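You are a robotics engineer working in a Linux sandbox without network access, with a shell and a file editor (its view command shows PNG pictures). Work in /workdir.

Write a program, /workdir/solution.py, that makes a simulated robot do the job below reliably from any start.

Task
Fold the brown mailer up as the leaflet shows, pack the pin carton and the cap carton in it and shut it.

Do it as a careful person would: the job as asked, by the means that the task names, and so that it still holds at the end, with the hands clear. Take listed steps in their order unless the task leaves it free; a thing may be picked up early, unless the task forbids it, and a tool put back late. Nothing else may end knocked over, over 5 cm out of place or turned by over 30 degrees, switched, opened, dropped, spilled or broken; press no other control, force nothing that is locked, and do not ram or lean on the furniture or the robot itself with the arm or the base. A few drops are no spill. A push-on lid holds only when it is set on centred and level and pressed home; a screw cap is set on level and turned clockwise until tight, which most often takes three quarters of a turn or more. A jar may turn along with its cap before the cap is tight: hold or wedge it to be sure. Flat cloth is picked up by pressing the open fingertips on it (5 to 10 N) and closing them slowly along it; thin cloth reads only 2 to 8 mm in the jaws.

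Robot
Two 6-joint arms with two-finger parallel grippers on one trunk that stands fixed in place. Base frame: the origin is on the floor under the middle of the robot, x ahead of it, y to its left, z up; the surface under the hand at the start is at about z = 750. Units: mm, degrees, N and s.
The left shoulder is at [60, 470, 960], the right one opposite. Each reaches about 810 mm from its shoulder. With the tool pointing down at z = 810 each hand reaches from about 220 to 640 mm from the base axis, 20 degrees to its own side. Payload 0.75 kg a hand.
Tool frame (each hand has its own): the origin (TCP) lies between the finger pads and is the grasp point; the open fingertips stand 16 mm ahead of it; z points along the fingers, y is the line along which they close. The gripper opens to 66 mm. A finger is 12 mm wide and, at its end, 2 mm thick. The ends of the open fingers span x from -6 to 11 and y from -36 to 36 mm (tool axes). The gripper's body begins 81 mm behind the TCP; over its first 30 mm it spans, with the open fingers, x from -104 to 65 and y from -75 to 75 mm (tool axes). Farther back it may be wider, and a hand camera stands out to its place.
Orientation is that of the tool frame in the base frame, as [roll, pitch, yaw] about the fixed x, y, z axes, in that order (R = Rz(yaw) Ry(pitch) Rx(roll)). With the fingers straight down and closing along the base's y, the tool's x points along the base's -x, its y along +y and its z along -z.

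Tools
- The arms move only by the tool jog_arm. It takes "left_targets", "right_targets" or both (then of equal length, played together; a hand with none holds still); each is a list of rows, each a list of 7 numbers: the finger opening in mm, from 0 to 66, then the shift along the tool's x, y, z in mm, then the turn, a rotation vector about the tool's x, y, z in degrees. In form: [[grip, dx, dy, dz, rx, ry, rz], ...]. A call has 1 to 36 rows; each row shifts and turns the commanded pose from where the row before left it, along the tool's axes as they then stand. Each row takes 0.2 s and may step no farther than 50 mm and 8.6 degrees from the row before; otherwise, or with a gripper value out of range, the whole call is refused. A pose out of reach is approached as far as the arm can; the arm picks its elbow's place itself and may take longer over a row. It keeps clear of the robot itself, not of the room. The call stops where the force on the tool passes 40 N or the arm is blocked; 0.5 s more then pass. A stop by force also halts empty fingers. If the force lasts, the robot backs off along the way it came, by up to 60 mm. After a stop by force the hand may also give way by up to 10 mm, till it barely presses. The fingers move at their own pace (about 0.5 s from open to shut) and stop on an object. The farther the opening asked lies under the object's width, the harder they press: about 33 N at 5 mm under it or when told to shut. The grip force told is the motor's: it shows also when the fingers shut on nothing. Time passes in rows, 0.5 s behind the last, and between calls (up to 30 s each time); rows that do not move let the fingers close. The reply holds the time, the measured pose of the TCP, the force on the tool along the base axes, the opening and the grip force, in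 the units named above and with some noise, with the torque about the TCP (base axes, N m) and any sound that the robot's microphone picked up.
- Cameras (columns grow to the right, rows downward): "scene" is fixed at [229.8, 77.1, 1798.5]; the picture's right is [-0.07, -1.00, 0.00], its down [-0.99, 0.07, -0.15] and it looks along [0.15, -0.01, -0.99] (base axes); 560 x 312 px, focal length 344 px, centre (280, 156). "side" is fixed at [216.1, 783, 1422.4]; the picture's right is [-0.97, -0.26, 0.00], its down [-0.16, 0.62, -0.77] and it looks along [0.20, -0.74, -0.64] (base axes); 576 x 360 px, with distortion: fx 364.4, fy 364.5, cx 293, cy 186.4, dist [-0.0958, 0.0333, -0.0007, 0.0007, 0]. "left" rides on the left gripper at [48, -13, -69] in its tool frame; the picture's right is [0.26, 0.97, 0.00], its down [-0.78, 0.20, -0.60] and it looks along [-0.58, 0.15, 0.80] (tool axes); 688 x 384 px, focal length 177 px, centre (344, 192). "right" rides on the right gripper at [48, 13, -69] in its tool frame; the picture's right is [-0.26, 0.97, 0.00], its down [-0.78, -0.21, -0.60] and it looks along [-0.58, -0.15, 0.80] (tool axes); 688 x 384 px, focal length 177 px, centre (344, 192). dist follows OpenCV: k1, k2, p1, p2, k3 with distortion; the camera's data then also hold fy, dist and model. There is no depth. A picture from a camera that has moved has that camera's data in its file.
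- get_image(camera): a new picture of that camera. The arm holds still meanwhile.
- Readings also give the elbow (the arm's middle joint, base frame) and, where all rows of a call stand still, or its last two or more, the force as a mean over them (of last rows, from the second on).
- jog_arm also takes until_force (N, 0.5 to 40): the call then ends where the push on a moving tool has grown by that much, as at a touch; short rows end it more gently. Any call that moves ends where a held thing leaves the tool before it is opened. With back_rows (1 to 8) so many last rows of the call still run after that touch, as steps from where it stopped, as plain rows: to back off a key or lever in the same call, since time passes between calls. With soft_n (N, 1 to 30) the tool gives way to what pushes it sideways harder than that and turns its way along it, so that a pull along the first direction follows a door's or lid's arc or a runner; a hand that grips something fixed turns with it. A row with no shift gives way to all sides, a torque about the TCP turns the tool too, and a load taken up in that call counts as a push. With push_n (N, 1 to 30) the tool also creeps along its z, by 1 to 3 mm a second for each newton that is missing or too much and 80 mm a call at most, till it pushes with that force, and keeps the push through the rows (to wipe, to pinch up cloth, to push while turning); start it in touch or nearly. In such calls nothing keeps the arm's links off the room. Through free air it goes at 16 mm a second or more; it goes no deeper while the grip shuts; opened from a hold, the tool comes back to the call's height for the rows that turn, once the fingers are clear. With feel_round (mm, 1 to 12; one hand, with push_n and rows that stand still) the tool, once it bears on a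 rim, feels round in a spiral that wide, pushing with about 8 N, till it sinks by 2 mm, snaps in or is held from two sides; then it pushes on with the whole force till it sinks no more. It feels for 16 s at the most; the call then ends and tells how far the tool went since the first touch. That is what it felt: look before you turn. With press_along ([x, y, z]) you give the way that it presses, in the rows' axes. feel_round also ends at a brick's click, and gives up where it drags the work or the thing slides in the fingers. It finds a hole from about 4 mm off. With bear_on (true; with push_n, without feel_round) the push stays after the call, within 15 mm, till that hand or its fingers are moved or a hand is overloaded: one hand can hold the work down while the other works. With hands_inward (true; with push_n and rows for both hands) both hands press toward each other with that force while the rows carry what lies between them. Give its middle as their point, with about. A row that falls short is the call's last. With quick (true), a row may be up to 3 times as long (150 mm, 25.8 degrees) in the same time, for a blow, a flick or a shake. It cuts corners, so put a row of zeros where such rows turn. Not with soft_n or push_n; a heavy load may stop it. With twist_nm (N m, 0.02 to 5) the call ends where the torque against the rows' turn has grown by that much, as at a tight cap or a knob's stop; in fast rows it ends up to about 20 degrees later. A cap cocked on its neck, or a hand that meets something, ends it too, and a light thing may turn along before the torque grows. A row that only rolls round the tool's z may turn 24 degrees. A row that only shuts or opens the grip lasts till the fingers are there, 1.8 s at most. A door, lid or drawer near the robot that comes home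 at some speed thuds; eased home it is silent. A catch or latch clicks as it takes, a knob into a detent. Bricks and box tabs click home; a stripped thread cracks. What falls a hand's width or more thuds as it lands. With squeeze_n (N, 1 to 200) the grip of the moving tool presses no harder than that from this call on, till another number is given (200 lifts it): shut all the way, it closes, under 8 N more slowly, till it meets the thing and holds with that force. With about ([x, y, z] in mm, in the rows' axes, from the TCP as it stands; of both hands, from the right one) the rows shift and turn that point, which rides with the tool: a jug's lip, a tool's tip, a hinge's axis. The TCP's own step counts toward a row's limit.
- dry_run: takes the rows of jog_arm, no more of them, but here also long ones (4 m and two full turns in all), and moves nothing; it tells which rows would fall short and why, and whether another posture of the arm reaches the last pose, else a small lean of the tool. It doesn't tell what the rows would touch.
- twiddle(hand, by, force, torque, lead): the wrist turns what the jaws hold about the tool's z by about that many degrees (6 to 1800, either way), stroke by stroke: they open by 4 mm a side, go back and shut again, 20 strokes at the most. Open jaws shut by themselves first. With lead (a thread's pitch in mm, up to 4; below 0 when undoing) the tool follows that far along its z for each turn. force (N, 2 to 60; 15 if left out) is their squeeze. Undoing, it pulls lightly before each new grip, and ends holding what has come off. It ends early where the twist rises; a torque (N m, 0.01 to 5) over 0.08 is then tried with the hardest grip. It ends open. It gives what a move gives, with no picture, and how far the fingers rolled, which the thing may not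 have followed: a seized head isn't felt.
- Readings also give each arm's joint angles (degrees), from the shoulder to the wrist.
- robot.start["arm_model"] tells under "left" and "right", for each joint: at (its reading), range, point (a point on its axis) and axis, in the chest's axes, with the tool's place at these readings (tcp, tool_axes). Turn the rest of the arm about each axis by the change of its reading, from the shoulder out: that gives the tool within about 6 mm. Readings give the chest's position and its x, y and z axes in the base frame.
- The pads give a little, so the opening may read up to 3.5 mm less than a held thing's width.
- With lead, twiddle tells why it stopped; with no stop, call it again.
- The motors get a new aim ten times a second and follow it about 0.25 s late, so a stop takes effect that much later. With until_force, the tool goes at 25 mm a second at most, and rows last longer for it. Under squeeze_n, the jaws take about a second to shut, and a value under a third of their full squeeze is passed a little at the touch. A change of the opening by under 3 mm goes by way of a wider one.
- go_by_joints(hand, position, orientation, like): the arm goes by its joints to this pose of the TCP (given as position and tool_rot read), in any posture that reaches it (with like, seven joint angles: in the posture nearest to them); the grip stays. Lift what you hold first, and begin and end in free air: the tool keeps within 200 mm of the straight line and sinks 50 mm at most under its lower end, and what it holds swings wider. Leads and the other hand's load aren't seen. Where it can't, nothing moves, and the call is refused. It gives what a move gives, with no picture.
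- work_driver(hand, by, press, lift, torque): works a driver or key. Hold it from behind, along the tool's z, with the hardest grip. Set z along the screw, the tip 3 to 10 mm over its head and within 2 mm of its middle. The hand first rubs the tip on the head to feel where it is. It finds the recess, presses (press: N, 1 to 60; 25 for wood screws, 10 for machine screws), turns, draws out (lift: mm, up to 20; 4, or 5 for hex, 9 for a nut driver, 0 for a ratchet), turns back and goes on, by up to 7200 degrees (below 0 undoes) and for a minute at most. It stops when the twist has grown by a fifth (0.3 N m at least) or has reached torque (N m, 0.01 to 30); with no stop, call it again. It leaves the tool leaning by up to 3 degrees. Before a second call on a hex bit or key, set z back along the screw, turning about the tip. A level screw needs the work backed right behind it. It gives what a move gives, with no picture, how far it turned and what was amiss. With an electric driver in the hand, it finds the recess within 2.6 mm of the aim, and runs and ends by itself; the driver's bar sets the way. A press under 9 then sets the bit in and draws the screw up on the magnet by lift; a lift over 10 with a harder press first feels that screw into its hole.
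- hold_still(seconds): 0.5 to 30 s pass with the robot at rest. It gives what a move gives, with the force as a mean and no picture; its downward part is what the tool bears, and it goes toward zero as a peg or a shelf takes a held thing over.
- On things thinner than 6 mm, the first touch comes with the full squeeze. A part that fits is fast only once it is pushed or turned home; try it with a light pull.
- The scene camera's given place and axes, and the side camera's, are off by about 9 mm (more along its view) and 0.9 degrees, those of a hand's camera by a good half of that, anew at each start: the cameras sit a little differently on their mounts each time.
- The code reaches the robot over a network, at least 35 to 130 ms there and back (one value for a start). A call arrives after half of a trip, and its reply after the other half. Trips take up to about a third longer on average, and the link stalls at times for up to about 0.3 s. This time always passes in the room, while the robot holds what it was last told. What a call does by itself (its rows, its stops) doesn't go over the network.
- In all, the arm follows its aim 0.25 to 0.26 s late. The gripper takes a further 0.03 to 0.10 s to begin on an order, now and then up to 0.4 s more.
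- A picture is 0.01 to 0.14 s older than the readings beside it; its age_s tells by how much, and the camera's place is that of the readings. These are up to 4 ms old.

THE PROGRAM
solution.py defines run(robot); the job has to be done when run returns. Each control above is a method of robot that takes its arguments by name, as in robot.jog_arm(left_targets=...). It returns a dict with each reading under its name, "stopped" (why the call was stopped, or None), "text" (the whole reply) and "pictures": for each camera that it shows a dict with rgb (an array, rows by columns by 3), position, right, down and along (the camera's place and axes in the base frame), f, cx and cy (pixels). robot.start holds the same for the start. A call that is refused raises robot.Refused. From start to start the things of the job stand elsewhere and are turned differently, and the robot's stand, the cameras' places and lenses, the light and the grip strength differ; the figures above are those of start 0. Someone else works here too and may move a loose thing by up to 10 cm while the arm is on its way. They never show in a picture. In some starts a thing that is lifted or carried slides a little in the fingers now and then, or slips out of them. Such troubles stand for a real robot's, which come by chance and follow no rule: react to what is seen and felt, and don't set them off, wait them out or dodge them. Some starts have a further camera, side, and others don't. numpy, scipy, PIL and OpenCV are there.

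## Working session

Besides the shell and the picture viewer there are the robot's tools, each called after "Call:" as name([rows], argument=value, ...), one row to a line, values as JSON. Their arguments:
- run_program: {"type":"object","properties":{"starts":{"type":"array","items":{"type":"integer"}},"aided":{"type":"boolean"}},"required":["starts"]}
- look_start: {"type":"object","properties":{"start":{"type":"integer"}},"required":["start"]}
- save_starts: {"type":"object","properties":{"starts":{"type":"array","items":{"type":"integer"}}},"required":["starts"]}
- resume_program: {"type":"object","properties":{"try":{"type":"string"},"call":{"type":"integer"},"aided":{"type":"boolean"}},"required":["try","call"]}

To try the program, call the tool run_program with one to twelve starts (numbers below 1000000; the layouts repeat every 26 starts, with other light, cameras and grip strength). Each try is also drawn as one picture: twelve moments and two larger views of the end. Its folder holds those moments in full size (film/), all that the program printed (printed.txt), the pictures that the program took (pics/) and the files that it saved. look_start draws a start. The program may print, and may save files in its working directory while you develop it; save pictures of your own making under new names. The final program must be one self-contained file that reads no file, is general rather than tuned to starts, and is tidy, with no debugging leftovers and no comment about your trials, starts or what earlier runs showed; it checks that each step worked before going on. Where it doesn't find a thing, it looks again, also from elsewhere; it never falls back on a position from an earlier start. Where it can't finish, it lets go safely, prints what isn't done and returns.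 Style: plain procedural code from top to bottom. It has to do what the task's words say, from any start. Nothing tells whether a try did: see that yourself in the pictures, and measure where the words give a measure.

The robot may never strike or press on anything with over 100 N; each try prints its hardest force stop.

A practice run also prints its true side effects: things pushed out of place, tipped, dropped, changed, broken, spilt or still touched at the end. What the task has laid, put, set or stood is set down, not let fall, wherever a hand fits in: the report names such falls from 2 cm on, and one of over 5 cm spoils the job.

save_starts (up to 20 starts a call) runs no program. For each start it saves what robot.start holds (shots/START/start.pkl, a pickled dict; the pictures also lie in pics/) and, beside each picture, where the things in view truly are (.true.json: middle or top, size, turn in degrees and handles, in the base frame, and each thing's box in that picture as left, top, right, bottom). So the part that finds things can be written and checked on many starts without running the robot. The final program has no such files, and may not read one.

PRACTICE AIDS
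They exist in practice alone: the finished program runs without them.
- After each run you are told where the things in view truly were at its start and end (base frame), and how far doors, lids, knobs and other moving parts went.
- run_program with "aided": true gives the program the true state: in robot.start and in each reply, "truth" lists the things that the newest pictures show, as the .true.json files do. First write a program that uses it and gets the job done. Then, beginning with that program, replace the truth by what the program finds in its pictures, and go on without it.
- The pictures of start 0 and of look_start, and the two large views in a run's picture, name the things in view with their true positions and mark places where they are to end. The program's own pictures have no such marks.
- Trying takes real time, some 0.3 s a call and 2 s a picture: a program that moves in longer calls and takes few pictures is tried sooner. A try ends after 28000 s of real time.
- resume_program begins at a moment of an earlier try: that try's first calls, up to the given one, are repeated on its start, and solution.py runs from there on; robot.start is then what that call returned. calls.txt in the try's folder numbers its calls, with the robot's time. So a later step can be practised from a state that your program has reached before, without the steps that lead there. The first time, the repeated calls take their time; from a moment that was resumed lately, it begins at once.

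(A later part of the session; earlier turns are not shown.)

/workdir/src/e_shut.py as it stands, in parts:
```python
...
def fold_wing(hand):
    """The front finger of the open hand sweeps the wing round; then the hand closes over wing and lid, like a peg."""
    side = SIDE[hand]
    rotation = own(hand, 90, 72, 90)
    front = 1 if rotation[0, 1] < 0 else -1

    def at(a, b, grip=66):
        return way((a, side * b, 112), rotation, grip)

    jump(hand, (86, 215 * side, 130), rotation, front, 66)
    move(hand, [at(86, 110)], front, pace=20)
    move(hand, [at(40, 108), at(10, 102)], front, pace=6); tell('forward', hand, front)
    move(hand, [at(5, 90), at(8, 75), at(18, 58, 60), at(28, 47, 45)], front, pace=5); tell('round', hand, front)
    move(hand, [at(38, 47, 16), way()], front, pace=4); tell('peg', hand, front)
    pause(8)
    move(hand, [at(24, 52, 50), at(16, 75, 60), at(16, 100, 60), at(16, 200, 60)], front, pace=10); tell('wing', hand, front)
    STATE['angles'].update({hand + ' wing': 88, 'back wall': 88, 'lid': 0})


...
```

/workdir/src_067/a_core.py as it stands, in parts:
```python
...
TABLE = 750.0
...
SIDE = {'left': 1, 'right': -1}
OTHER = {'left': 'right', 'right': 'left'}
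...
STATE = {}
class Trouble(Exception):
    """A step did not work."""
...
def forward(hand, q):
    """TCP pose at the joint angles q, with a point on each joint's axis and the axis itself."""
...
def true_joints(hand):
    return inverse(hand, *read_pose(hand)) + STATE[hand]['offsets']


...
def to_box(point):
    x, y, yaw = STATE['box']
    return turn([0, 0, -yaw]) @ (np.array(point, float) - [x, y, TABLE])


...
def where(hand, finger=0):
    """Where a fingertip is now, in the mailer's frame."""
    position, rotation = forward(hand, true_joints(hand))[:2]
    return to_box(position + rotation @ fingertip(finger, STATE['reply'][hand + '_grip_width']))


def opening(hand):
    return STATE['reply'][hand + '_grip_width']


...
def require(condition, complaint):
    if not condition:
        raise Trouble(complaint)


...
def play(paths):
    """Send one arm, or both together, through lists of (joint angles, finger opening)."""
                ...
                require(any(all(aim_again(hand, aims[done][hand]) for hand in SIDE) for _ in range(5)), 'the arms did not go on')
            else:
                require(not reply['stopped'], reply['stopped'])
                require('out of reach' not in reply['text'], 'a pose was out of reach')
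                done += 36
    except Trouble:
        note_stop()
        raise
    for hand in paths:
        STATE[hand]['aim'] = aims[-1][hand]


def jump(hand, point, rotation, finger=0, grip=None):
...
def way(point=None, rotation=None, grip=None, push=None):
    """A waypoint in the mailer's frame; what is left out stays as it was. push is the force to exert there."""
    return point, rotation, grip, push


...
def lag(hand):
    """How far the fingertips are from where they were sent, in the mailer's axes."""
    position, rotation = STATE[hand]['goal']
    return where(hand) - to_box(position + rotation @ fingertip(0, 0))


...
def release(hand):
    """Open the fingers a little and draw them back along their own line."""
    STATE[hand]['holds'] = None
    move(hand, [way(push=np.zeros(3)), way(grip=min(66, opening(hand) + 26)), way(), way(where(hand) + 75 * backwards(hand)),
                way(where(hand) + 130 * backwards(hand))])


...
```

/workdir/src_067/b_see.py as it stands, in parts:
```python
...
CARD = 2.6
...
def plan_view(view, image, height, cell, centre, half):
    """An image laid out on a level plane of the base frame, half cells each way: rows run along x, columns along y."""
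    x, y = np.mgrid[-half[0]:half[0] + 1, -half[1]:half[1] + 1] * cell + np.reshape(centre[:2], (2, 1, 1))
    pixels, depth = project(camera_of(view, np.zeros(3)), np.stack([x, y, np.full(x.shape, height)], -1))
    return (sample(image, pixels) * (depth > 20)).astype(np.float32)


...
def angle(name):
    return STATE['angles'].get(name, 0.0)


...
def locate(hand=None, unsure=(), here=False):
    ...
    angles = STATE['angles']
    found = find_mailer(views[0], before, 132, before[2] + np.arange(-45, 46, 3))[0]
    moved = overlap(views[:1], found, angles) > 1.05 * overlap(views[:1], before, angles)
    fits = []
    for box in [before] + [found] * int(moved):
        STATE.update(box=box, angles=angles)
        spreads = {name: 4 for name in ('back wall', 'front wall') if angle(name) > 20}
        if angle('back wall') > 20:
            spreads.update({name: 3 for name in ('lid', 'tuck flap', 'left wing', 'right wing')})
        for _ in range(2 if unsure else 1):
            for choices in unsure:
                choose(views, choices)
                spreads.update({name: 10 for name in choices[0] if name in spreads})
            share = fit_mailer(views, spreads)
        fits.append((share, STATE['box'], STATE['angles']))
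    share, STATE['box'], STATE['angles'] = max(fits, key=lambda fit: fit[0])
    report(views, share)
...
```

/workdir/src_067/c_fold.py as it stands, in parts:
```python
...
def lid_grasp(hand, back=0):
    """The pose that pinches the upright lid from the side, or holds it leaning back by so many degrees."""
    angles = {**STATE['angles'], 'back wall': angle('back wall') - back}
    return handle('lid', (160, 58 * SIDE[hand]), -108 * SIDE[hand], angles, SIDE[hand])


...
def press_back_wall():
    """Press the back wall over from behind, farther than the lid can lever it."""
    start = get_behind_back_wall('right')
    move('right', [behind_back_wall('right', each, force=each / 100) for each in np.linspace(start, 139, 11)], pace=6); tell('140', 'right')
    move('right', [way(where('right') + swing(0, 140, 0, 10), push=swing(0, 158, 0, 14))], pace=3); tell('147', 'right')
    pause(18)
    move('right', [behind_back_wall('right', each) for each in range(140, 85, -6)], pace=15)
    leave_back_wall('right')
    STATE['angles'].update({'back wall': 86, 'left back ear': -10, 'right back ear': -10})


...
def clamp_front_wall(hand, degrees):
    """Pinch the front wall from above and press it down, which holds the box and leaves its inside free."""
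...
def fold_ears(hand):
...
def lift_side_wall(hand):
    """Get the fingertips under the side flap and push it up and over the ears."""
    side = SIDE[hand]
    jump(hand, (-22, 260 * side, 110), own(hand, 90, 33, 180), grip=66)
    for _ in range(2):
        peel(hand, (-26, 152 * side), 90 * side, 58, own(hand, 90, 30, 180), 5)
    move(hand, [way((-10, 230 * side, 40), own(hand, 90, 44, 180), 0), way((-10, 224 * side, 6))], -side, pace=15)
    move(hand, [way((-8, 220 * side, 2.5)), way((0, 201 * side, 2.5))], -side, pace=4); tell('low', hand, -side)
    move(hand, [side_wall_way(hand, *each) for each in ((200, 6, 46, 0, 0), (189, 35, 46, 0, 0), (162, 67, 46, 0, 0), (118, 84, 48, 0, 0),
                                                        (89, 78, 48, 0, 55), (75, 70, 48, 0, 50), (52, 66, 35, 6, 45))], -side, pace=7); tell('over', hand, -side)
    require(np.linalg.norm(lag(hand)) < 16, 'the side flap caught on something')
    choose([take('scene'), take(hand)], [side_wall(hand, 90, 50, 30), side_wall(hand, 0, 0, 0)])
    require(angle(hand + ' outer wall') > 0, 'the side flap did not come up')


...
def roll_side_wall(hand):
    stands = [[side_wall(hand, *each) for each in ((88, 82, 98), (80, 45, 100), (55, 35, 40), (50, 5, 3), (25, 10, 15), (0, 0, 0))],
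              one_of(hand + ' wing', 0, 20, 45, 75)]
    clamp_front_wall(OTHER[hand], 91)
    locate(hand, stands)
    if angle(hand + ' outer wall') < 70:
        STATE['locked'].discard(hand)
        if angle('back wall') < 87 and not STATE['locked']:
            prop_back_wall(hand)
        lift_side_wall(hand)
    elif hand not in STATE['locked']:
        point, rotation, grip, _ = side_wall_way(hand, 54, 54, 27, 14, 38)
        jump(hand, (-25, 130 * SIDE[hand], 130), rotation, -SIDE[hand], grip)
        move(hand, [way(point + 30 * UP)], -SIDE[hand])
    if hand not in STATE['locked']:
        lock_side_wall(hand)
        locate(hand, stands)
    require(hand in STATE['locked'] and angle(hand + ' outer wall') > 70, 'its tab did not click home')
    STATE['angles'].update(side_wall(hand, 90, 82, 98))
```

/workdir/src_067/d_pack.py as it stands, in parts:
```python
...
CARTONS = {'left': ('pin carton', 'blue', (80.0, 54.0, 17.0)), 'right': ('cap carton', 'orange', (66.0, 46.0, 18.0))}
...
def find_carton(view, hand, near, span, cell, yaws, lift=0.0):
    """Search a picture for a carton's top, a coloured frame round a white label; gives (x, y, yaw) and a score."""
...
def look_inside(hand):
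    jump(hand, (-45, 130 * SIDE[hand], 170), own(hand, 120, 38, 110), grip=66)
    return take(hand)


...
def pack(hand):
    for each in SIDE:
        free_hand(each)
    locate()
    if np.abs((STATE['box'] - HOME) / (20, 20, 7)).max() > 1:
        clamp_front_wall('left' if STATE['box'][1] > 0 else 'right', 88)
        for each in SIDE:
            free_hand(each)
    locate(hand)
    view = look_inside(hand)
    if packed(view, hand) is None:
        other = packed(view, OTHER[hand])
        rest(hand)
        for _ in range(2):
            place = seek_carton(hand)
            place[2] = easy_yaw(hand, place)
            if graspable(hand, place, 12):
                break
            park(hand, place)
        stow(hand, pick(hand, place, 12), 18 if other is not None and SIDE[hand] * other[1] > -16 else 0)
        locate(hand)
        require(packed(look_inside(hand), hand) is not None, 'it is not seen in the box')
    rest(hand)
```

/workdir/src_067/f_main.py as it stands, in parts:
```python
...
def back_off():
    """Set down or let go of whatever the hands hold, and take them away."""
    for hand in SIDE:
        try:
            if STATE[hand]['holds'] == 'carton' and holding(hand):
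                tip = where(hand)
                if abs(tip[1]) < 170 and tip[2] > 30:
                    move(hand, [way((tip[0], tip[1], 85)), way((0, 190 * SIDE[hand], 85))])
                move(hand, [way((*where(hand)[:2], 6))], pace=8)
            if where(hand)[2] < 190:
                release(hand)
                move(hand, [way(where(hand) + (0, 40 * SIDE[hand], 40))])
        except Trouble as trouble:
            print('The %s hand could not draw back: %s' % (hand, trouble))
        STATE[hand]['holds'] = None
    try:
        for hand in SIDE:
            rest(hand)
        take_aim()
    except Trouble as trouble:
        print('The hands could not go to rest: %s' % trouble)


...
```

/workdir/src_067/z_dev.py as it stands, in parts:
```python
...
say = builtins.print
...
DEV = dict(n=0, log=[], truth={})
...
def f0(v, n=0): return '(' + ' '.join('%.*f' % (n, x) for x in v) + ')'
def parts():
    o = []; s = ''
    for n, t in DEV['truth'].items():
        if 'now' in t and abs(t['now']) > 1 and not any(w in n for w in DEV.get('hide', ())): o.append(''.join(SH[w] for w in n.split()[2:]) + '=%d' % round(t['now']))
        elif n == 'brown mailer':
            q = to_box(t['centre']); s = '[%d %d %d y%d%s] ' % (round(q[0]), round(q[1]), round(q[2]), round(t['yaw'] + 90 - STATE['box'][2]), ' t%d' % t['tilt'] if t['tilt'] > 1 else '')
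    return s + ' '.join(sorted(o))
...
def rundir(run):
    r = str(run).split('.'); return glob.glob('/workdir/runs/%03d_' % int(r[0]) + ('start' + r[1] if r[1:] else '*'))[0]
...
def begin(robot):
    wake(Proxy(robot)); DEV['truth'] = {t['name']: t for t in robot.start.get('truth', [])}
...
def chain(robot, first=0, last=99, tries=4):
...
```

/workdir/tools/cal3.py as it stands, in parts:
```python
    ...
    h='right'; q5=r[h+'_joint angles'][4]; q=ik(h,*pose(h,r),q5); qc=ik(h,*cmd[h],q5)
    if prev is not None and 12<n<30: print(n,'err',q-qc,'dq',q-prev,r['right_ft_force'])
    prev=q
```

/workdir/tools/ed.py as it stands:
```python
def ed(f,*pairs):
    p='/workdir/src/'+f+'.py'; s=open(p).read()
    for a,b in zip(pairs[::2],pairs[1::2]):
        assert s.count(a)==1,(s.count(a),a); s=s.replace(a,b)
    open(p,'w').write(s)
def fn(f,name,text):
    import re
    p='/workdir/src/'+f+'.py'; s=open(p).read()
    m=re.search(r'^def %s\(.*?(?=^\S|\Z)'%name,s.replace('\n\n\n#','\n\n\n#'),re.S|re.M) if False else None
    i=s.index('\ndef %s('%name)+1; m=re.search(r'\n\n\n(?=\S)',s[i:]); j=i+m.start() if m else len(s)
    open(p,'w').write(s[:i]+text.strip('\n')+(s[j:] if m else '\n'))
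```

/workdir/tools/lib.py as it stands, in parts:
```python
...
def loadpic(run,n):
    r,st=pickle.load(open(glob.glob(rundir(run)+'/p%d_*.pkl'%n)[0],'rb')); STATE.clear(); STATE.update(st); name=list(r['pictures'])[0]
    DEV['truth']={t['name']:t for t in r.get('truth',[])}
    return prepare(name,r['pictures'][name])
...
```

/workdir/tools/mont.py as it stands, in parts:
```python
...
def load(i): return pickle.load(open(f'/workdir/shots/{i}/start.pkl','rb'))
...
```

```bash
cd /workdir; cat tools/lib.py | head -40; cat > /tmp/e1.py <<'E'
exec(open('/workdir/tools/lib.py').read())
import pickle,glob
for run,c in (('067_start1',183),('067_start10',167),('066_start15',155),('067_start3',167),('067_start5',167)):
    L=pickle.load(open('/workdir/runs/%s/log.pkl'%run,'rb'))
    print(run)
    for n,k,st,r in L:
        if c-3<=n<=c:
            T={t['name']:t for t in r['truth']}; m=T['brown mailer']
            print(n,np.round(m['centre'],1),round(m['yaw']+90,1),m['tilt'],{k.replace('brown mailer ',''):v['now'] for k,v in T.items() if 'now' in v and any(w in k for w in('right back','right outer','right inner','right wing','right lid','back wall','right wall'))},'F',r['right_ft_force'],'FL',r['left_ft_force'])
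E
python3 /tmp/e1.py
```

```text
import glob,pickle,sys
exec(''.join(open(f).read() for f in sorted(glob.glob('/workdir/src/[a-z]_*.py'))))
def loadlog(run): return pickle.load(open(rundir(run)+'/log.pkl','rb'))
def loadpic(run,n):
    r,st=pickle.load(open(glob.glob(rundir(run)+'/p%d_*.pkl'%n)[0],'rb')); STATE.clear(); STATE.update(st); name=list(r['pictures'])[0]
    DEV['truth']={t['name']:t for t in r.get('truth',[])}
    return prepare(name,r['pictures'][name])
_t=open('/workdir/tools/clear.py').read().split('\n',2)[2]; exec(_t[:_t.index('def check(')])
from scipy.spatial import cKDTree
def replay(run,first,last,ang=None,pic=None):
    """distances hand-hand and hand-card at the logged (measured) poses"""
    pics=sorted(int(f.split('/p')[-1].split('_')[0]) for f in glob.glob(rundir(run)+'/p*_*.pkl'))
    for n,k,h,r in loadlog(run):
        if not first<=n<=last: continue
        nx=[p for p in pics if p>n]
        st=pickle.load(open(glob.glob(rundir(run)+'/p%d_*.pkl'%(pic or (nx[0] if nx else pics[-1])))[0],'rb'))[1]
        STATE.update(st); STATE.update(h); STATE['reply']=r
        B={}
        for hand in SIDE:
            p,R,J,_=forward(hand,true_joints(hand)); B[hand]={k:v@R.T+p for k,v in body(opening(hand)).items()}
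            ball=np.vstack([np.eye(3),-np.eye(3)])*35; B[hand]['arm']=(np.linspace(J[3],J[2],8)[:,None]+ball).reshape(-1,3)
        d=sorted((cKDTree(Q).query(P)[0].min(),a,b) for a,P in B['left'].items() for b,Q in B['right'].items())
        s='%d hh '%n+' '.join('%s/%s %d'%(a,b,x) for x,a,b in d[:3] if x<30)
        angles={**STATE['angles'],**{t['name'][13:].replace('lid wing','wing'):t['now'] for t in r.get('truth',[]) if 'now' in t}}
        poses=panel_poses(ang or angles)
        for hand in SIDE:
            hits=[]
            for k,P in B[hand].items():
                if k[0]=='t': continue
                P=(P-[*STATE['box'][:2],TABLE])@box_axes()
                for nm,o in OUTLINES.items():
                    x=plate_dist((P-poses[nm][1])@poses[nm][0],o).min()
                    if x<6: hits.append('%s/%s %d'%(k,nm.replace('left ','L').replace('right ','R'),x))
            s+=' | %s %s F%s '%(hand[0],f0(where(hand)),f0(felt(hand)))+', '.join(hits)
        print(s)
067_start1
181 [379.   4. 752.] 0.0 0 {'back wall': 86.0, 'right lid wing': 0.5, 'right inner wall': 0.3, 'right back ear': -17.0} F [-4.4, -0.3, 1.1] FL [1.0, -3.3, 16.7]
182 [379.   4. 752.] 0.0 0 {'right back ear': -17.1, 'right outer wall': 0.1, 'right wall top': 0.2, 'right lid wing': 0.5, 'right inner wall': 0.3, 'back wall': 86.0} F [-0.8, 0.2, -0.3] FL [1.3, -2.7, 16.8]
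183 [367.  12. 751.] -1.0 0 {'right back ear': 7.9, 'right wall top': 0.2, 'right outer wall': 0.1, 'right inner wall': 0.3, 'right lid wing': 0.5, 'back wall': 85.1} F [1.6, -0.6, -2.1] FL [0.7, 0.0, 5.2]
067_start10
165 [376.   0. 752.] -1.0 0 {'back wall': 85.6, 'right lid wing': -1.8, 'right inner wall': 0.0, 'right back ear': -15.9} F [-3.5, -0.3, 0.8] FL [-0.6, -0.4, 17.0]
166 [376.   0. 752.] -1.0 0 {'right back ear': -15.9, 'right outer wall': 0.1, 'right wall top': -0.2, 'right lid wing': -1.7, 'right inner wall': 0.0, 'back wall': 85.6} F [0.9, 0.7, -0.4] FL [-0.3, 1.9, 16.8]
167 [367.   7. 752.] -4.0 0 {'right back ear': 14.4, 'right outer wall': 0.1, 'right wall top': -0.1, 'right inner wall': 0.1, 'right lid wing': -1.7, 'back wall': 85.7} F [2.0, -0.8, -1.1] FL [0.5, -0.2, 7.5]
066_start15
153 [379.  -2. 752.] 0.0 0 {'back wall': 84.9, 'right lid wing': 0.2, 'right inner wall': 0.3, 'right back ear': -13.4} F [-2.9, -0.4, 1.1] FL [0.7, -2.6, 15.3]
154 [379.  -2. 752.] 0.0 0 {'right back ear': -13.4, 'right outer wall': 0.1, 'right wall top': 0.1, 'right lid wing': 0.2, 'right inner wall': 0.3, 'back wall': 84.9} F [-2.8, -1.3, 0.1] FL [1.5, -2.5, 15.2]
155 [366.   8. 752.] -4.0 0 {'right back ear': 7.3, 'right outer wall': 0.1, 'right wall top': 0.1, 'right inner wall': 0.3, 'right lid wing': 0.2, 'back wall': 84.7} F [3.0, 1.1, -1.5] FL [-0.3, -0.3, 4.6]
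067_start3
165 [379.  -7. 752.] -2.0 0 {'back wall': 84.2, 'right lid wing': -0.8, 'right inner wall': 0.5, 'right back ear': -12.4} F [-4.3, 0.0, 0.3] FL [2.5, -3.6, 16.0]
166 [379.  -7. 752.] -2.0 0 {'right back ear': -12.4, 'right outer wall': 0.0, 'right wall top': 0.3, 'right lid wing': -0.8, 'right inner wall': 0.5, 'back wall': 84.2} F [-1.1, -1.0, -0.3] FL [1.6, -1.7, 15.8]
167 [379.  -7. 753.] -2.0 2 {'right back ear': 31.2, 'right outer wall': 0.2, 'right wall top': 0.3, 'right inner wall': 0.5, 'right lid wing': -0.8, 'back wall': 85.4} F [3.3, -0.4, -1.8] FL [0.6, -2.7, 15.9]
067_start5
165 [376.   0. 752.] -1.0 0 {'back wall': 85.3, 'right lid wing': 0.0, 'right inner wall': 0.1, 'right back ear': -14.1} F [-2.7, -1.4, -0.2] FL [1.3, -3.5, 14.9]
166 [376.   0. 752.] -1.0 0 {'right back ear': -14.1, 'right outer wall': 0.2, 'right lid wing': 0.0, 'right wall top': -0.2, 'back wall': 85.3, 'right inner wall': 0.1} F [-3.1, -0.4, 0.2] FL [0.3, -3.6, 15.6]
167 [376.   0. 753.] -1.0 2 {'right back ear': 30.3, 'right outer wall': 0.2, 'right wall top': -0.2, 'right inner wall': 0.1, 'right lid wing': 0.0, 'back wall': 86.3} F [2.1, 0.4, -1.6] FL [-0.1, -2.6, 16.9]
```

```bash
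cd /workdir; cat > /tmp/e1.py <<'E'
exec(open('/workdir/tools/lib.py').read())
import pickle,glob
for run,c in (('067_start1',183),('067_start10',167),('066_start15',155),('067_start3',167)):
    L=pickle.load(open('/workdir/runs/%s/log.pkl'%run,'rb'))
    print(run)
    for n,k,st,r in L:
        if c-8<=n<=c+3:
            T={t['name']:t for t in r['truth']}; m=T['brown mailer']
            print(n,k[:3],np.round(m['centre'],1),round(m['yaw']+90,1),m['tilt'],'L',r['left_position'],r['left_tool_rot'],r['left_grip_width'],r['left_gripper_force'],'FL',r['left_ft_force'],r['stopped'], 'aim',np.round(st['left']['aim'][0],1))
E
python3 /tmp/e1.py; grep -c lost runs/067_*/log.txt; grep -n -B1 -A1 lost runs/067_start1/log.txt runs/067_start10/log.txt runs/066_start15/log.txt | cut -c1-200
```

```text
067_start1
175 jog [381.   4. 752.] 0.0 0 L [322.4, 34.5, 790.1] [175.1, 31.4, 87.6] 1.6 32.9 FL [0.7, -1.3, -0.1] None aim [367.9  33.9 801.2]
176 jog [379.   4. 752.] 0.0 0 L [320.4, 34.8, 789.8] [174.3, 30.5, 85.5] 1.7 32.8 FL [0.9, -2.0, 17.9] None aim [322.4  28.6 800.1]
177 jog [379.   4. 752.] 0.0 0 L [320.3, 34.9, 789.8] [174.3, 30.5, 85.5] 1.7 32.8 FL [1.4, -2.6, 16.8] None aim [311.5  44.7 772.5]
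178 jog [379.   4. 752.] 0.0 0 L [320.2, 35.0, 789.8] [174.4, 30.5, 85.6] 1.7 33.2 FL [1.7, -2.8, 15.9] None aim [311.5  44.7 772.5]
181 jog [379.   4. 752.] 0.0 0 L [320.1, 35.1, 789.8] [174.4, 30.5, 85.6] 1.7 32.6 FL [1.0, -3.3, 16.7] None aim [311.5  44.7 772.5]
182 jog [379.   4. 752.] 0.0 0 L [320.1, 35.2, 789.8] [174.4, 30.5, 85.6] 1.7 33.2 FL [1.3, -2.7, 16.8] None aim [311.5  44.7 772.5]
183 jog [367.  12. 751.] -1.0 0 L [311.6, 46.4, 770.4] [176.4, 28.2, 85.8] 1.7 33.0 FL [0.7, 0.0, 5.2] None aim [311.5  44.7 772.5]
184 jog [369.  15. 751.] 0.0 0 L [313.3, 47.3, 770.4] [176.5, 28.2, 86.2] 2.1 32.9 FL [-1.3, 1.1, 6.0] None aim [311.5  44.7 772.5]
185 jog [369.  14. 751.] 0.0 0 L [313.2, 47.3, 770.4] [176.5, 28.2, 86.2] 2.1 33.0 FL [0.3, 1.0, 5.9] None aim [311.5  44.7 772.5]
186 hol [369.  14. 751.] 0.0 0 L [313.3, 47.4, 770.4] [176.5, 28.2, 86.3] 2.1 33.6 FL [-0.3, 0.2, 5.7] None aim [311.5  44.7 772.5]
067_start10
159 jog [378.  -2. 752.] 1.0 0 L [323.5, 29.8, 787.2] [178.0, 32.0, 91.2] 1.6 26.5 FL [0.7, -0.2, 0.3] None aim [365.9  31.8 800.8]
160 jog [376.   0. 751.] -1.0 0 L [321.0, 32.8, 786.5] [176.9, 31.1, 88.7] 2.1 25.5 FL [-1.2, -0.2, 15.0] None aim [326.   24.7 800.1]
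161 jog [376.   0. 752.] -1.0 0 L [321.0, 32.8, 786.5] [176.9, 31.1, 88.7] 2.1 26.8 FL [0.2, 0.1, 16.9] None aim [315.   40.7 772.2]
162 jog [376.   0. 752.] -1.0 0 L [321.1, 32.9, 786.5] [176.9, 31.0, 88.6] 2.1 26.4 FL [-0.6, 1.2, 15.7] None aim [315.   40.7 772.2]
165 jog [376.   0. 752.] -1.0 0 L [321.1, 32.9, 786.5] [176.9, 31.0, 88.6] 2.1 26.6 FL [-0.6, -0.4, 17.0] None aim [315.   40.7 772.2]
166 jog [376.   0. 752.] -1.0 0 L [321.2, 32.9, 786.5] [177.0, 31.0, 88.6] 2.1 26.4 FL [-0.3, 1.9, 16.8] None aim [315.   40.7 772.2]
167 jog [367.   7. 752.] -4.0 0 L [315.7, 40.1, 771.6] [178.2, 29.3, 88.8] 2.1 26.0 FL [0.5, -0.2, 7.5] None aim [315.   40.7 772.2]
168 jog [367.   8. 752.] -4.0 0 L [315.6, 40.1, 771.6] [178.2, 29.3, 88.8] 2.1 25.9 FL [-0.5, -0.2, 9.2] None aim [315.   40.7 772.2]
169 jog [367.   8. 753.] -4.0 1 L [315.8, 40.5, 772.2] [178.4, 29.3, 88.8] 2.1 26.0 FL [-1.4, 2.0, 10.8] None aim [315.   40.7 772.2]
170 jog [361.  28. 751.] -16.0 0 L [309.1, 113.3, 880.8] [178.2, 31.7, 91.3] 28.1 0.0 FL [1.0, -0.7, -2.3] None aim [315.   40.7 772.2]
066_start15
147 jog [380.  -2. 752.] 0.0 0 L [332.1, 31.3, 794.7] [175.4, 33.5, 88.8] 1.9 32.7 FL [1.5, 0.1, -0.6] None aim [374.1  31.6 806.8]
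148 jog [379.  -2. 752.] 0.0 0 L [331.3, 31.4, 793.9] [174.4, 32.7, 86.9] 2.0 33.5 FL [1.1, -2.8, 15.2] None aim [334.7  26.3 805.5]
149 jog [379.  -2. 752.] 0.0 0 L [331.3, 31.5, 793.9] [174.4, 32.7, 86.8] 2.0 32.4 FL [0.6, -2.4, 15.1] None aim [323.4  41.7 777.3]
150 jog [379.  -2. 752.] 0.0 0 L [331.1, 31.6, 793.9] [174.3, 32.7, 86.8] 2.0 33.0 FL [0.8, -3.2, 14.8] None aim [323.4  41.7 777.3]
153 jog [379.  -2. 752.] 0.0 0 L [331.1, 31.7, 793.8] [174.3, 32.7, 86.8] 2.0 33.6 FL [0.7, -2.6, 15.3] None aim [323.4  41.7 777.3]
154 jog [379.  -2. 752.] 0.0 0 L [331.0, 31.8, 793.8] [174.3, 32.7, 86.8] 2.0 32.9 FL [1.5, -2.5, 15.2] None aim [323.4  41.7 777.3]
155 jog [366.   8. 752.] -4.0 0 L [322.3, 41.9, 775.3] [176.3, 30.4, 86.9] 2.0 33.0 FL [-0.3, -0.3, 4.6] None aim [323.4  41.7 777.3]
156 jog [368.  11. 751.] -2.0 0 L [323.2, 42.7, 775.5] [176.2, 30.4, 87.0] 1.9 32.9 FL [-0.6, 0.9, 4.8] None aim [323.4  41.7 777.3]
157 jog [370.  14. 751.] 0.0 0 L [324.6, 43.8, 775.3] [176.6, 30.4, 87.6] 2.0 32.8 FL [-1.3, 3.5, 8.5] None aim [323.4  41.7 777.3]
158 jog [364.  39. 752.] -8.0 0 L [311.6, 113.2, 885.1] [176.1, 33.5, 88.7] 28.0 0.1 FL [-1.4, 0.3, -1.0] None aim [323.4  41.7 777.3]
067_start3
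159 jog [379.  -7. 752.] -1.0 0 L [319.4, 26.5, 786.5] [170.6, 30.7, 82.1] 1.8 32.3 FL [-0.2, -0.7, 0.7] None aim [361.1  28.4 798.6]
160 jog [379.  -7. 752.] -1.0 0 L [318.5, 26.4, 786.4] [170.0, 29.9, 80.4] 1.9 32.8 FL [2.2, -4.2, 15.5] None aim [322.8  19.9 798. ]
161 jog [379.  -7. 752.] -1.0 0 L [318.5, 26.4, 786.4] [169.9, 29.9, 80.4] 1.9 33.5 FL [2.7, -4.2, 15.9] None aim [312.4  35.9 770. ]
162 jog [379.  -7. 752.] -2.0 0 L [318.4, 26.6, 786.4] [169.9, 29.9, 80.4] 1.9 33.1 FL [1.8, -5.6, 15.0] None aim [312.4  35.9 770. ]
165 jog [379.  -7. 752.] -2.0 0 L [318.3, 26.7, 786.4] [169.9, 29.9, 80.4] 1.9 33.1 FL [2.5, -3.6, 16.0] None aim [312.4  35.9 770. ]
166 jog [379.  -7. 752.] -2.0 0 L [318.3, 26.8, 786.4] [169.8, 29.9, 80.4] 1.9 32.5 FL [1.6, -1.7, 15.8] None aim [312.4  35.9 770. ]
167 jog [379.  -7. 753.] -2.0 2 L [318.2, 26.9, 786.3] [169.8, 29.9, 80.4] 1.9 32.9 FL [0.6, -2.7, 15.9] None aim [312.4  35.9 770. ]
168 jog [379.  -7. 752.] -2.0 0 L [318.2, 26.7, 786.6] [169.8, 29.9, 80.4] 1.9 32.7 FL [0.8, -1.4, 16.2] None aim [312.4  35.9 770. ]
169 jog [379.  -6. 752.] -2.0 0 L [318.2, 26.8, 786.6] [169.8, 29.9, 80.3] 1.9 32.6 FL [0.7, -1.5, 16.3] None aim [312.4  35.9 770. ]
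170 hol [379.  -6. 752.] -2.0 0 L [318.2, 27.0, 786.6] [169.8, 29.8, 80.3] 1.9 32.9 FL [1.4, -1.5, 15.7] None aim [312.4  35.9 770. ]
runs/067_start1/log.txt:0
runs/067_start10/log.txt:2
runs/067_start12/log.txt:4
runs/067_start13/log.txt:4
runs/067_start14/log.txt:4
runs/067_start17/log.txt:2
runs/067_start18/log.txt:1
runs/067_start20/log.txt:1
runs/067_start22/log.txt:4
runs/067_start3/log.txt:2
runs/067_start5/log.txt:2
runs/067_start7/log.txt:1
runs/067_start10/log.txt-119-268 comb l(4 55 57) e(0.1 1.1 3.1) F(-1 2 1) [0 -2 2 y1] Lbe=90 Lfe=90 Lin=36 Lout=90 Ltop=76 Rbe=85 Rfe=86 b=90 f=89
runs/067_start10/log.txt:120:269 lost l(9 75 41) e(1.8 0.2 4.1) F(-0 -0 2) g32.5 [1 -2 1 y1] Lbe=89 Lfe=89 Lin=34 Lout=89 Ltop=98 Rbe=85 Rfe=86 b=90 f=89
runs/067_start10/log.txt-121-271 comb l(8 61 46) e(2.8 1.0 3.8) F(1 1 1) [1 -2 2 y2] Lbe=89 Lfe=89 Lin=38 Lout=88 Ltop=98 Rbe=85 Rfe=86 b=90 f=89
--
runs/067_start10/log.txt-223-454 24 104 (3 0 0) r(7 -25 128) e(7.1 -2.1 6.0) F(1 0 3) g44.7 [-1 -1 1 y0] Lbe=90 Lfe=89 Lin=95 Llidw=88 Lout=90 Ltop=84 Rlidw=88 Rtop=83 b=91 f=89 lid=22 tuck=111
runs/067_start10/log.txt:224:455 lost r(-0 -25 127) e(9.5 -2.4 13.9) F(-3 -3 3) g40.5 [-5 -2 1 y-1] Lbe=90 Lfe=89 Lin=95 Llidw=88 Lout=90 Ltop=84 Rlidw=88 Rtop=83 b=91 f=90 lid=25 tuck=114
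runs/067_start10/log.txt-225-458 32 111 (-2 1 1) r(-5 -24 120) e(4.8 -0.8 7.1) F(2 0 2) [-7 -2 2 y-2] Lbe=90 Lfe=89 Lin=95 Llidw=88 Lout=90 Ltop=84 Rlidw=88 Rtop=83 b=91 f=89 lid=28 tuck=122
```

```bash
cd /workdir
for d in runs/067_* runs/066_*; do echo -n "${d#runs/}: "; grep -oE "packed \([^)]*\) [0-9.]+" $d/log.txt | sed -E 's/packed \((-?[0-9]+) (-?[0-9]+) [^)]*\)/\1,\2/' | tr '\n' '|'; echo; done | head -30; W=190 ./lg 67.7 8 9 '[LR](out|top|in|be|fe|w|lidw)|b|f|lid|tuck' | head -30
```

```text
067_start1: 
067_start10: -44,76 0.02|-22,24 0.24|2,33 0.61|-24,-25 0.30|2,33 0.56|-5,-33 0.58|
067_start12: -44,76 0.02|46,74 0.22|2,30 0.64|-21,13 0.33|3,32 0.49|-3,-27 0.46|-0,-27 0.55|
067_start13: -45,-75 0.02|-19,-75 0.29|3,30 0.61|45,-36 0.32|-0,30 0.60|0,-30 0.65|
067_start14: -46,74 0.05|44,76 0.24|4,27 0.61|45,-20 0.29|4,30 0.65|0,-31 0.68|
067_start17: -45,72 0.04|45,-15 0.27|2,30 0.59|46,-25 0.31|2,32 0.60|-1,-30 0.65|
067_start18: -45,58 0.01|43,24 0.34|-0,27 0.63|45,-34 0.31|1,30 0.56|0,-30 0.64|
067_start20: -43,76 0.03|46,21 0.34|0,27 0.64|45,-21 0.34|1,27 0.66|2,-30 0.71|
067_start22: -44,76 0.03|-24,-75 0.29|1,30 0.61|-13,-35 0.26|1,33 0.59|2,-34 0.63|
067_start3: -38,75 0.04|45,-10 0.33|2,32 0.60|47,-36 0.27|3,30 0.54|-0,-33 0.66|
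067_start5: -44,75 0.10|-25,23 0.39|3,24 0.59|45,-75 0.26|3,27 0.70|1,-29 0.66|
067_start7: -43,76 0.03|-26,28 0.39|-43,76 0.03|-17,38 0.34|3,31 0.64|-27,-26 0.40|1,29 0.63|1,-30 0.59|
066_start0: 
066_start11: 
066_start14: 
066_start15: 
066_start16: 
066_start19: 
066_start2: 
066_start21: 
066_start4: 
066_start6: 
066_start8: 
066_start9: 
323 LOC s (374.4 -0.4 1.3) sh0.96 {} [-2 5 1 y1] 
326 LOC s+l (375.1 -0.0 1.5) sh0.84 {} [-3 5 1 y0]
328 packed (-43 76 0) 0.03 [-3 5 1 y0]
328 packed (-26 28 0) 0.39 [-3 5 1 y0]
330 seek (545 300 42) 0.73 [-3 5 1 y0] 
332 sight (1 4 -2) 0.78 [-3 5 1 y0]
334 sight (-90 -31 -6) 0.65 [-3 5 1 y0]
!! pack the pin carton: the pin carton has moved
334  [-3 5 1 y0]
340 LOC s (374.5 -0.5 1.1) sh0.97 {} [-2 6 1 y1] 
343 LOC s+l (375.1 -0.0 1.5) sh0.84 {} [-3 5 1 y1]
345 packed (-43 76 0) 0.03 [-3 5 1 y1]
345 packed (-17 38 0) 0.34 [-3 5 1 y1]
347 seek (452 267 36) 0.73 [-3 5 1 y1] 
349 sight (2 4 -2) 0.79 [-3 5 1 y1]
351 sight (-1 0 0) 0.78 [-3 5 1 y1]
353 grasp l(85 268 7) e(-0.3 -0.4 0.8) F(-1 1 -1) g53.9 [-3 5 1 y1]
354 lift l(84 269 18) e(-1.2 0.2 -3.3) F(2 -1 -4) g53.9 [-3 5 1 y1]
356 LOC s (374.6 -0.5 1.2) sh0.95 {} [-2 6 1 y1]
357 above l(-2 33 81) e(-1.7 2.3 1.1) F(-0 1 -1) g53.9 [-2 6 1 y1]
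358 held 1.0 0.75 [-2 6 1 y1]
359 down l(1 30 12) e(-0.1 0.1 2.9) F(-1 3 -2) g53.9 [-2 6 1 y1]
360 open l(2 31 10) e(0.7 0.5 0.9) F(-0 -1 -1) [-4 7 1 y-1]
362 out l(-31 150 130) e(-1.0 -0.3 -0.2) F(1 -2 -1) [-4 7 1 y-1]
365 LOC s+l (373.1 1.3 0.1) sh0.84 {} [-3 5 1 y0]
367 packed (3 31 0) 0.64 [-3 5 1 y0]
```

```bash
cd /workdir; cat > /tmp/p1.py <<'E'
exec(open('/workdir/tools/lib.py').read())
import re
for d in sorted(glob.glob('/workdir/runs/067_*')):
    s=d.split('start')[1]; out=s+': '
    for n in sorted(set(int(l.split()[0]) for l in open(d+'/log.txt') if re.match(r'\d+ packed',l))):
        view=loadpic('67.'+s,n)
        for hand in SIDE:
            place, score = find_carton(view, hand, STATE['box'], (45, 75), 1.5, STATE['box'][2] + np.arange(-90, 90, 6), CARD)
            pale=plan_view(view,(view['brown']<0.45)*view['clear'],CARD+CARTONS[hand][2][2],2.0,place,(6,6)).mean()
            t=DEV['truth'].get(CARTONS[hand][0]); inside=t is not None and abs(to_box(t['centre'])[1])<70
            if score>0.2: out+=' %s%s %.2f/%.2f'%('+' if inside else '-',hand[0],score,pale)
    print(out)
E
python3 /tmp/p1.py; python3 tools/v.py 67.12 2 0.8 $(grep -E "^[0-9]+ packed" runs/067_start12/log.txt | cut -d' ' -f1 | uniq | tail -4)
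```

```text
1: 
10:  -r 0.24/0.00 +l 0.61/0.92 -r 0.33/1.00 +l 0.56/1.00 -r 0.30/0.00 +l 0.60/1.00 +r 0.58/1.00
12:  -r 0.22/0.01 +l 0.64/1.00 -r 0.34/1.00 +l 0.49/1.00 -r 0.33/1.00 +l 0.48/1.00 +r 0.46/1.00 +l 0.48/1.00 +r 0.55/1.00
13:  -r 0.29/0.00 +l 0.61/1.00 -r 0.36/1.00 +l 0.60/1.00 -r 0.32/0.00 +l 0.67/1.00 +r 0.65/1.00
14:  -r 0.24/0.02 +l 0.61/1.00 -r 0.35/1.00 +l 0.65/1.00 -r 0.29/0.00 +l 0.68/1.00 +r 0.68/0.93
17:  -r 0.27/0.00 +l 0.59/0.99 -r 0.34/1.00 +l 0.60/1.00 -r 0.31/0.00 +l 0.66/1.00 +r 0.65/1.00
18:  -r 0.34/0.00 +l 0.63/1.00 -r 0.33/1.00 +l 0.56/1.00 -r 0.31/0.00 +l 0.59/1.00 +r 0.64/1.00
20:  -r 0.34/0.00 +l 0.64/1.00 -r 0.35/1.00 +l 0.66/1.00 -r 0.34/0.00 +l 0.67/1.00 +r 0.71/1.00
22:  -r 0.29/0.00 +l 0.61/0.94 -r 0.33/1.00 +l 0.59/1.00 -r 0.26/0.00 +l 0.61/1.00 +r 0.63/0.91
3:  -r 0.33/0.00 +l 0.60/1.00 -r 0.38/1.00 +l 0.54/1.00 -r 0.27/0.00 +l 0.59/1.00 +r 0.66/1.00
5:  -r 0.39/0.00 +l 0.59/1.00 -r 0.34/1.00 +l 0.70/1.00 -r 0.26/0.02 +l 0.67/1.00 +r 0.66/1.00
7:  -r 0.39/0.00 -r 0.34/0.00 +l 0.64/1.00 -r 0.41/1.00 +l 0.63/1.00 -r 0.40/0.00 +l 0.70/1.00 +r 0.59/1.00
```

View /workdir/view/a.png

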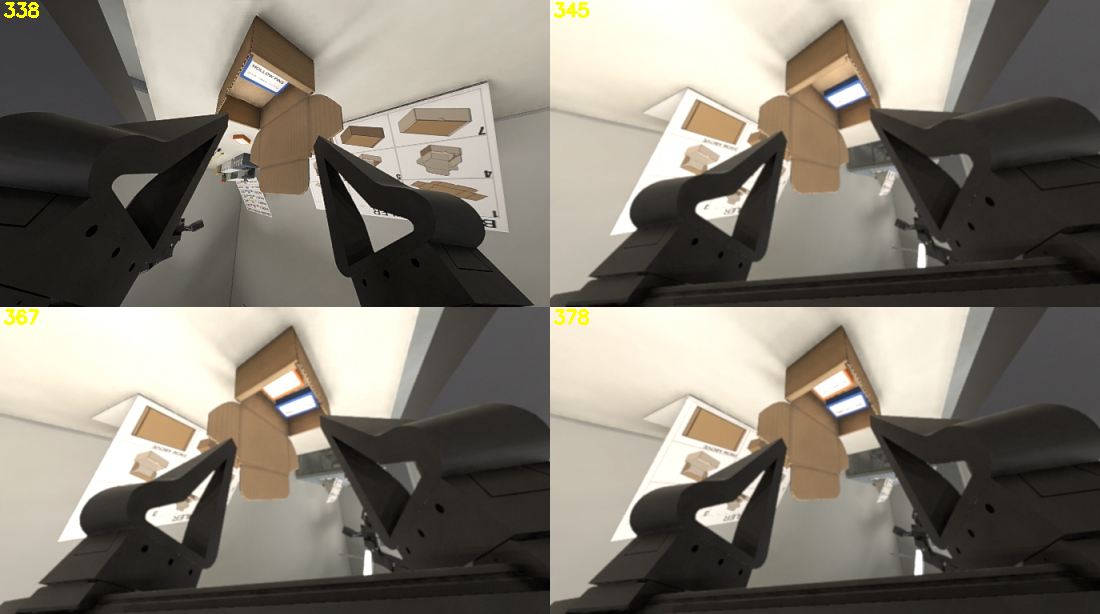

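```bash
cd /workdir; cat > /tmp/ed1.py <<'E'
exec(open('/workdir/tools/ed.py').read())
fn('d_pack','packed','''
def packed(view):
    """The cartons that lie in the box, with their places in the mailer's frame.

    Brown card round any white label looks a little like the orange frame, so a second find at one spot must be a clear one."""
    found = {}
    for hand, (_, _, size) in CARTONS.items():
        place, score = find_carton(view, hand, STATE['box'], (45, 75), 1.5, STATE['box'][2] + np.arange(-90, 90, 6), CARD)
        label = plan_view(view, (view['brown'] < 0.45) * view['clear'], CARD + size[2], 2.0, place, (6, 6)).mean()
        point = to_box((*place[:2], TABLE)); tell('packed %s %.2f %.2f' % (f0(point), score, label))
        taken = any(np.linalg.norm(point - each) < 24 for each in found.values())
        if score > (0.5 if taken else 0.35) and label > 0.6 and abs(point[0]) < 30 and abs(point[1]) < 60:
            found[hand] = point
    return found
''')
ed('d_pack','''    view = look_inside(hand)
    if packed(view, hand) is None:
        other = packed(view, OTHER[hand])
''','''    inside = packed(look_inside(hand))
    if hand not in inside:
''','''18 if other is not None and SIDE[hand] * other[1] > -16 else 0)''','''18 * any(SIDE[hand] * other[1] > -16 for other in inside.values()))''',
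'''require(packed(look_inside(hand), hand) is not None, 'it is not seen in the box')''','''require(hand in packed(look_inside(hand)), 'it is not seen in the box')''')
ed('a_core','''    for hand in paths:
        STATE[hand]['aim'] = aims[-1][hand]

''','''    for hand in SIDE:
        STATE[hand]['aim'] = aims[-1][hand]
    for hand in set(SIDE) - set(paths):
        if STATE[hand]['holds'] in ('front wall', 'side wall') and lag(hand)[2] < -8:
            STATE[hand]['goal'] = forward(hand, true_joints(hand))[:2]
            raise Trouble('the %s slid in the fingers that hold it' % STATE[hand]['holds'])

''','''[way(push=np.zeros(3)), way(grip=min(66, opening(hand) + 26)), way(), way(where(hand) + 75''','''[way(where(hand), push=np.zeros(3)), way(grip=min(66, opening(hand) + 26)), way(), way(where(hand) + 75''')
ed('f_main','''    for hand in SIDE:
        try:
            if STATE''','''    for hand in sorted(SIDE, key=lambda each: STATE[each]['push'][2], reverse=True):
        try:
            if STATE''','''    """Set down or let go of whatever the hands hold, and take them away."""''','''    """Set down or let go of whatever the hands hold, and take them away; the one that holds the box down goes last."""''')
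ed('c_fold','''    require(angle(hand + ' outer wall') > 0, 'the side flap did not come up')
''','''    if angle(hand + ' outer wall') == 0:
        STATE['angles'].update({hand + ' back ear': 45, hand + ' front ear': 45})
        raise Trouble('the side flap did not come up, perhaps because an ear stands over it')
''','''    clamp_front_wall(OTHER[hand], 91)
''','''    if min(angle(hand + ' back ear'), angle(hand + ' front ear')) < 50:
        fold_ears(hand)
    clamp_front_wall(OTHER[hand], 91)
''')
E
python3 /tmp/ed1.py; sed -n '/^def play/,/^def jump/p' src/a_core.py | tail -22; ./mk.sh <<'E'
def trial(robot):
    begin(robot); chain(robot,0,99,4)
E
cat > /tmp/p2.py <<'E'
exec(open('/workdir/tools/lib.py').read())
import re
tell=lambda *a:0
for d in sorted(glob.glob('/workdir/runs/067_*')):
    s=d.split('start')[1]; out=s+': '
    for n in sorted(set(int(l.split()[0]) for l in open(d+'/log.txt') if re.match(r'\d+ packed',l))):
        view=loadpic('67.'+s,n); out+=' ['+''.join(k[0] for k in packed(view))+']'
    print(out)
E
python3 /tmp/p2.py
```

```text
            reply = send('jog_arm', **{hand + '_targets': rows[hand][done:done + 36] for hand in paths})
            if 'left the tool' in (reply['stopped'] or ''):
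                require(not any(STATE[hand]['holds'] == 'carton' for hand in paths), 'a carton slipped out of the fingers')
                done += int(re.search(r'row (\d+)', reply['stopped']).group(1))
                tell('lost', list(paths)[0])
                require(any(all(aim_again(hand, aims[done][hand]) for hand in SIDE) for _ in range(5)), 'the arms did not go on')
            else:
                require(not reply['stopped'], reply['stopped'])
                require('out of reach' not in reply['text'], 'a pose was out of reach')
                done += 36
    except Trouble:
        note_stop()
        raise
    for hand in SIDE:
        STATE[hand]['aim'] = aims[-1][hand]
    for hand in set(SIDE) - set(paths):
        if STATE[hand]['holds'] in ('front wall', 'side wall') and lag(hand)[2] < -8:
            STATE[hand]['goal'] = forward(hand, true_joints(hand))[:2]
            raise Trouble('the %s slid in the fingers that hold it' % STATE[hand]['holds'])


def jump(hand, point, rotation, finger=0, grip=None):
1: 
10:  [] [l] [l] [lr]
12:  [] [l] [l] [lr] [lr]
13:  [] [lr] [l] [lr]
14:  [] [l] [l] [lr]
17:  [] [l] [l] [lr]
18:  [] [l] [l] [lr]
20:  [] [l] [l] [lr]
22:  [] [l] [l] [lr]
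3:  [] [lr] [l] [lr]
5:  [] [l] [l] [lr]
7:  [] [] [lr] [l] [lr]
```

```bash
cd /workdir; cat > /tmp/p2.py <<'E'
exec(open('/workdir/tools/lib.py').read())
import re
for s in ('13','3','7'):
    d=rundir('67.'+s)
    ns=sorted(set(int(l.split()[0]) for l in open(d+'/log.txt') if re.match(r'\d+ packed',l)))
    view=loadpic('67.'+s,ns[-3]); tell=lambda t:say(s,t); packed(view)
    ims=[plan_view(view,view[k],20.6,0.5,STATE['box'],(140,220)) for k in ('orange','blue')]
    cv2.imwrite('/tmp/o%s.png'%s,(np.hstack(ims)*255).astype(np.uint8))
cv2.imwrite('/workdir/view/a.png',np.vstack([cv2.imread('/tmp/o%s.png'%s) for s in ('13','3','7')]))
E
python3 /tmp/p2.py
```

```text
13 packed (3 30 0) 0.61 1.00
13 packed (-21 25 0) 0.36 1.00
3 packed (2 32 0) 0.60 1.00
3 packed (-22 25 0) 0.38 1.00
7 packed (3 31 0) 0.64 1.00
7 packed (-25 27 0) 0.41 1.00
```

View /workdir/view/a.png

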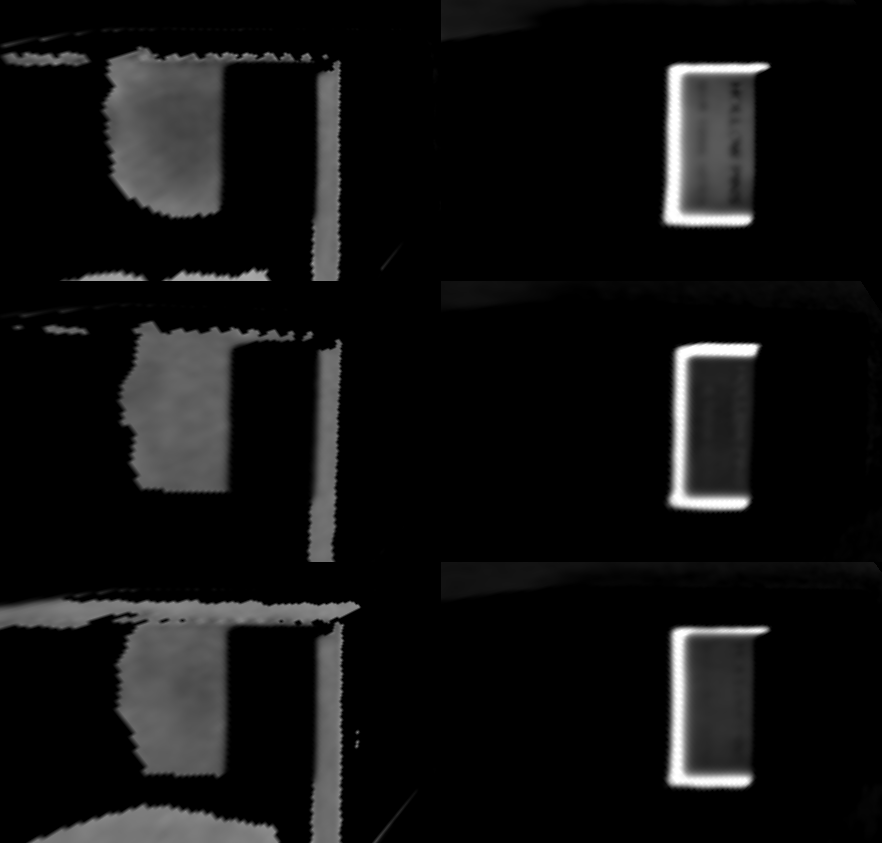

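```bash
cd /workdir; sed -i 's/np.linalg.norm(point - each) < 24 for each in found/np.linalg.norm(point - each) < 40 for each in found/' src/d_pack.py; ./mk.sh <<'E'
def trial(robot):
    begin(robot); chain(robot,0,99,4)
E
cp -r src src_071
```

```text
(no output)
```

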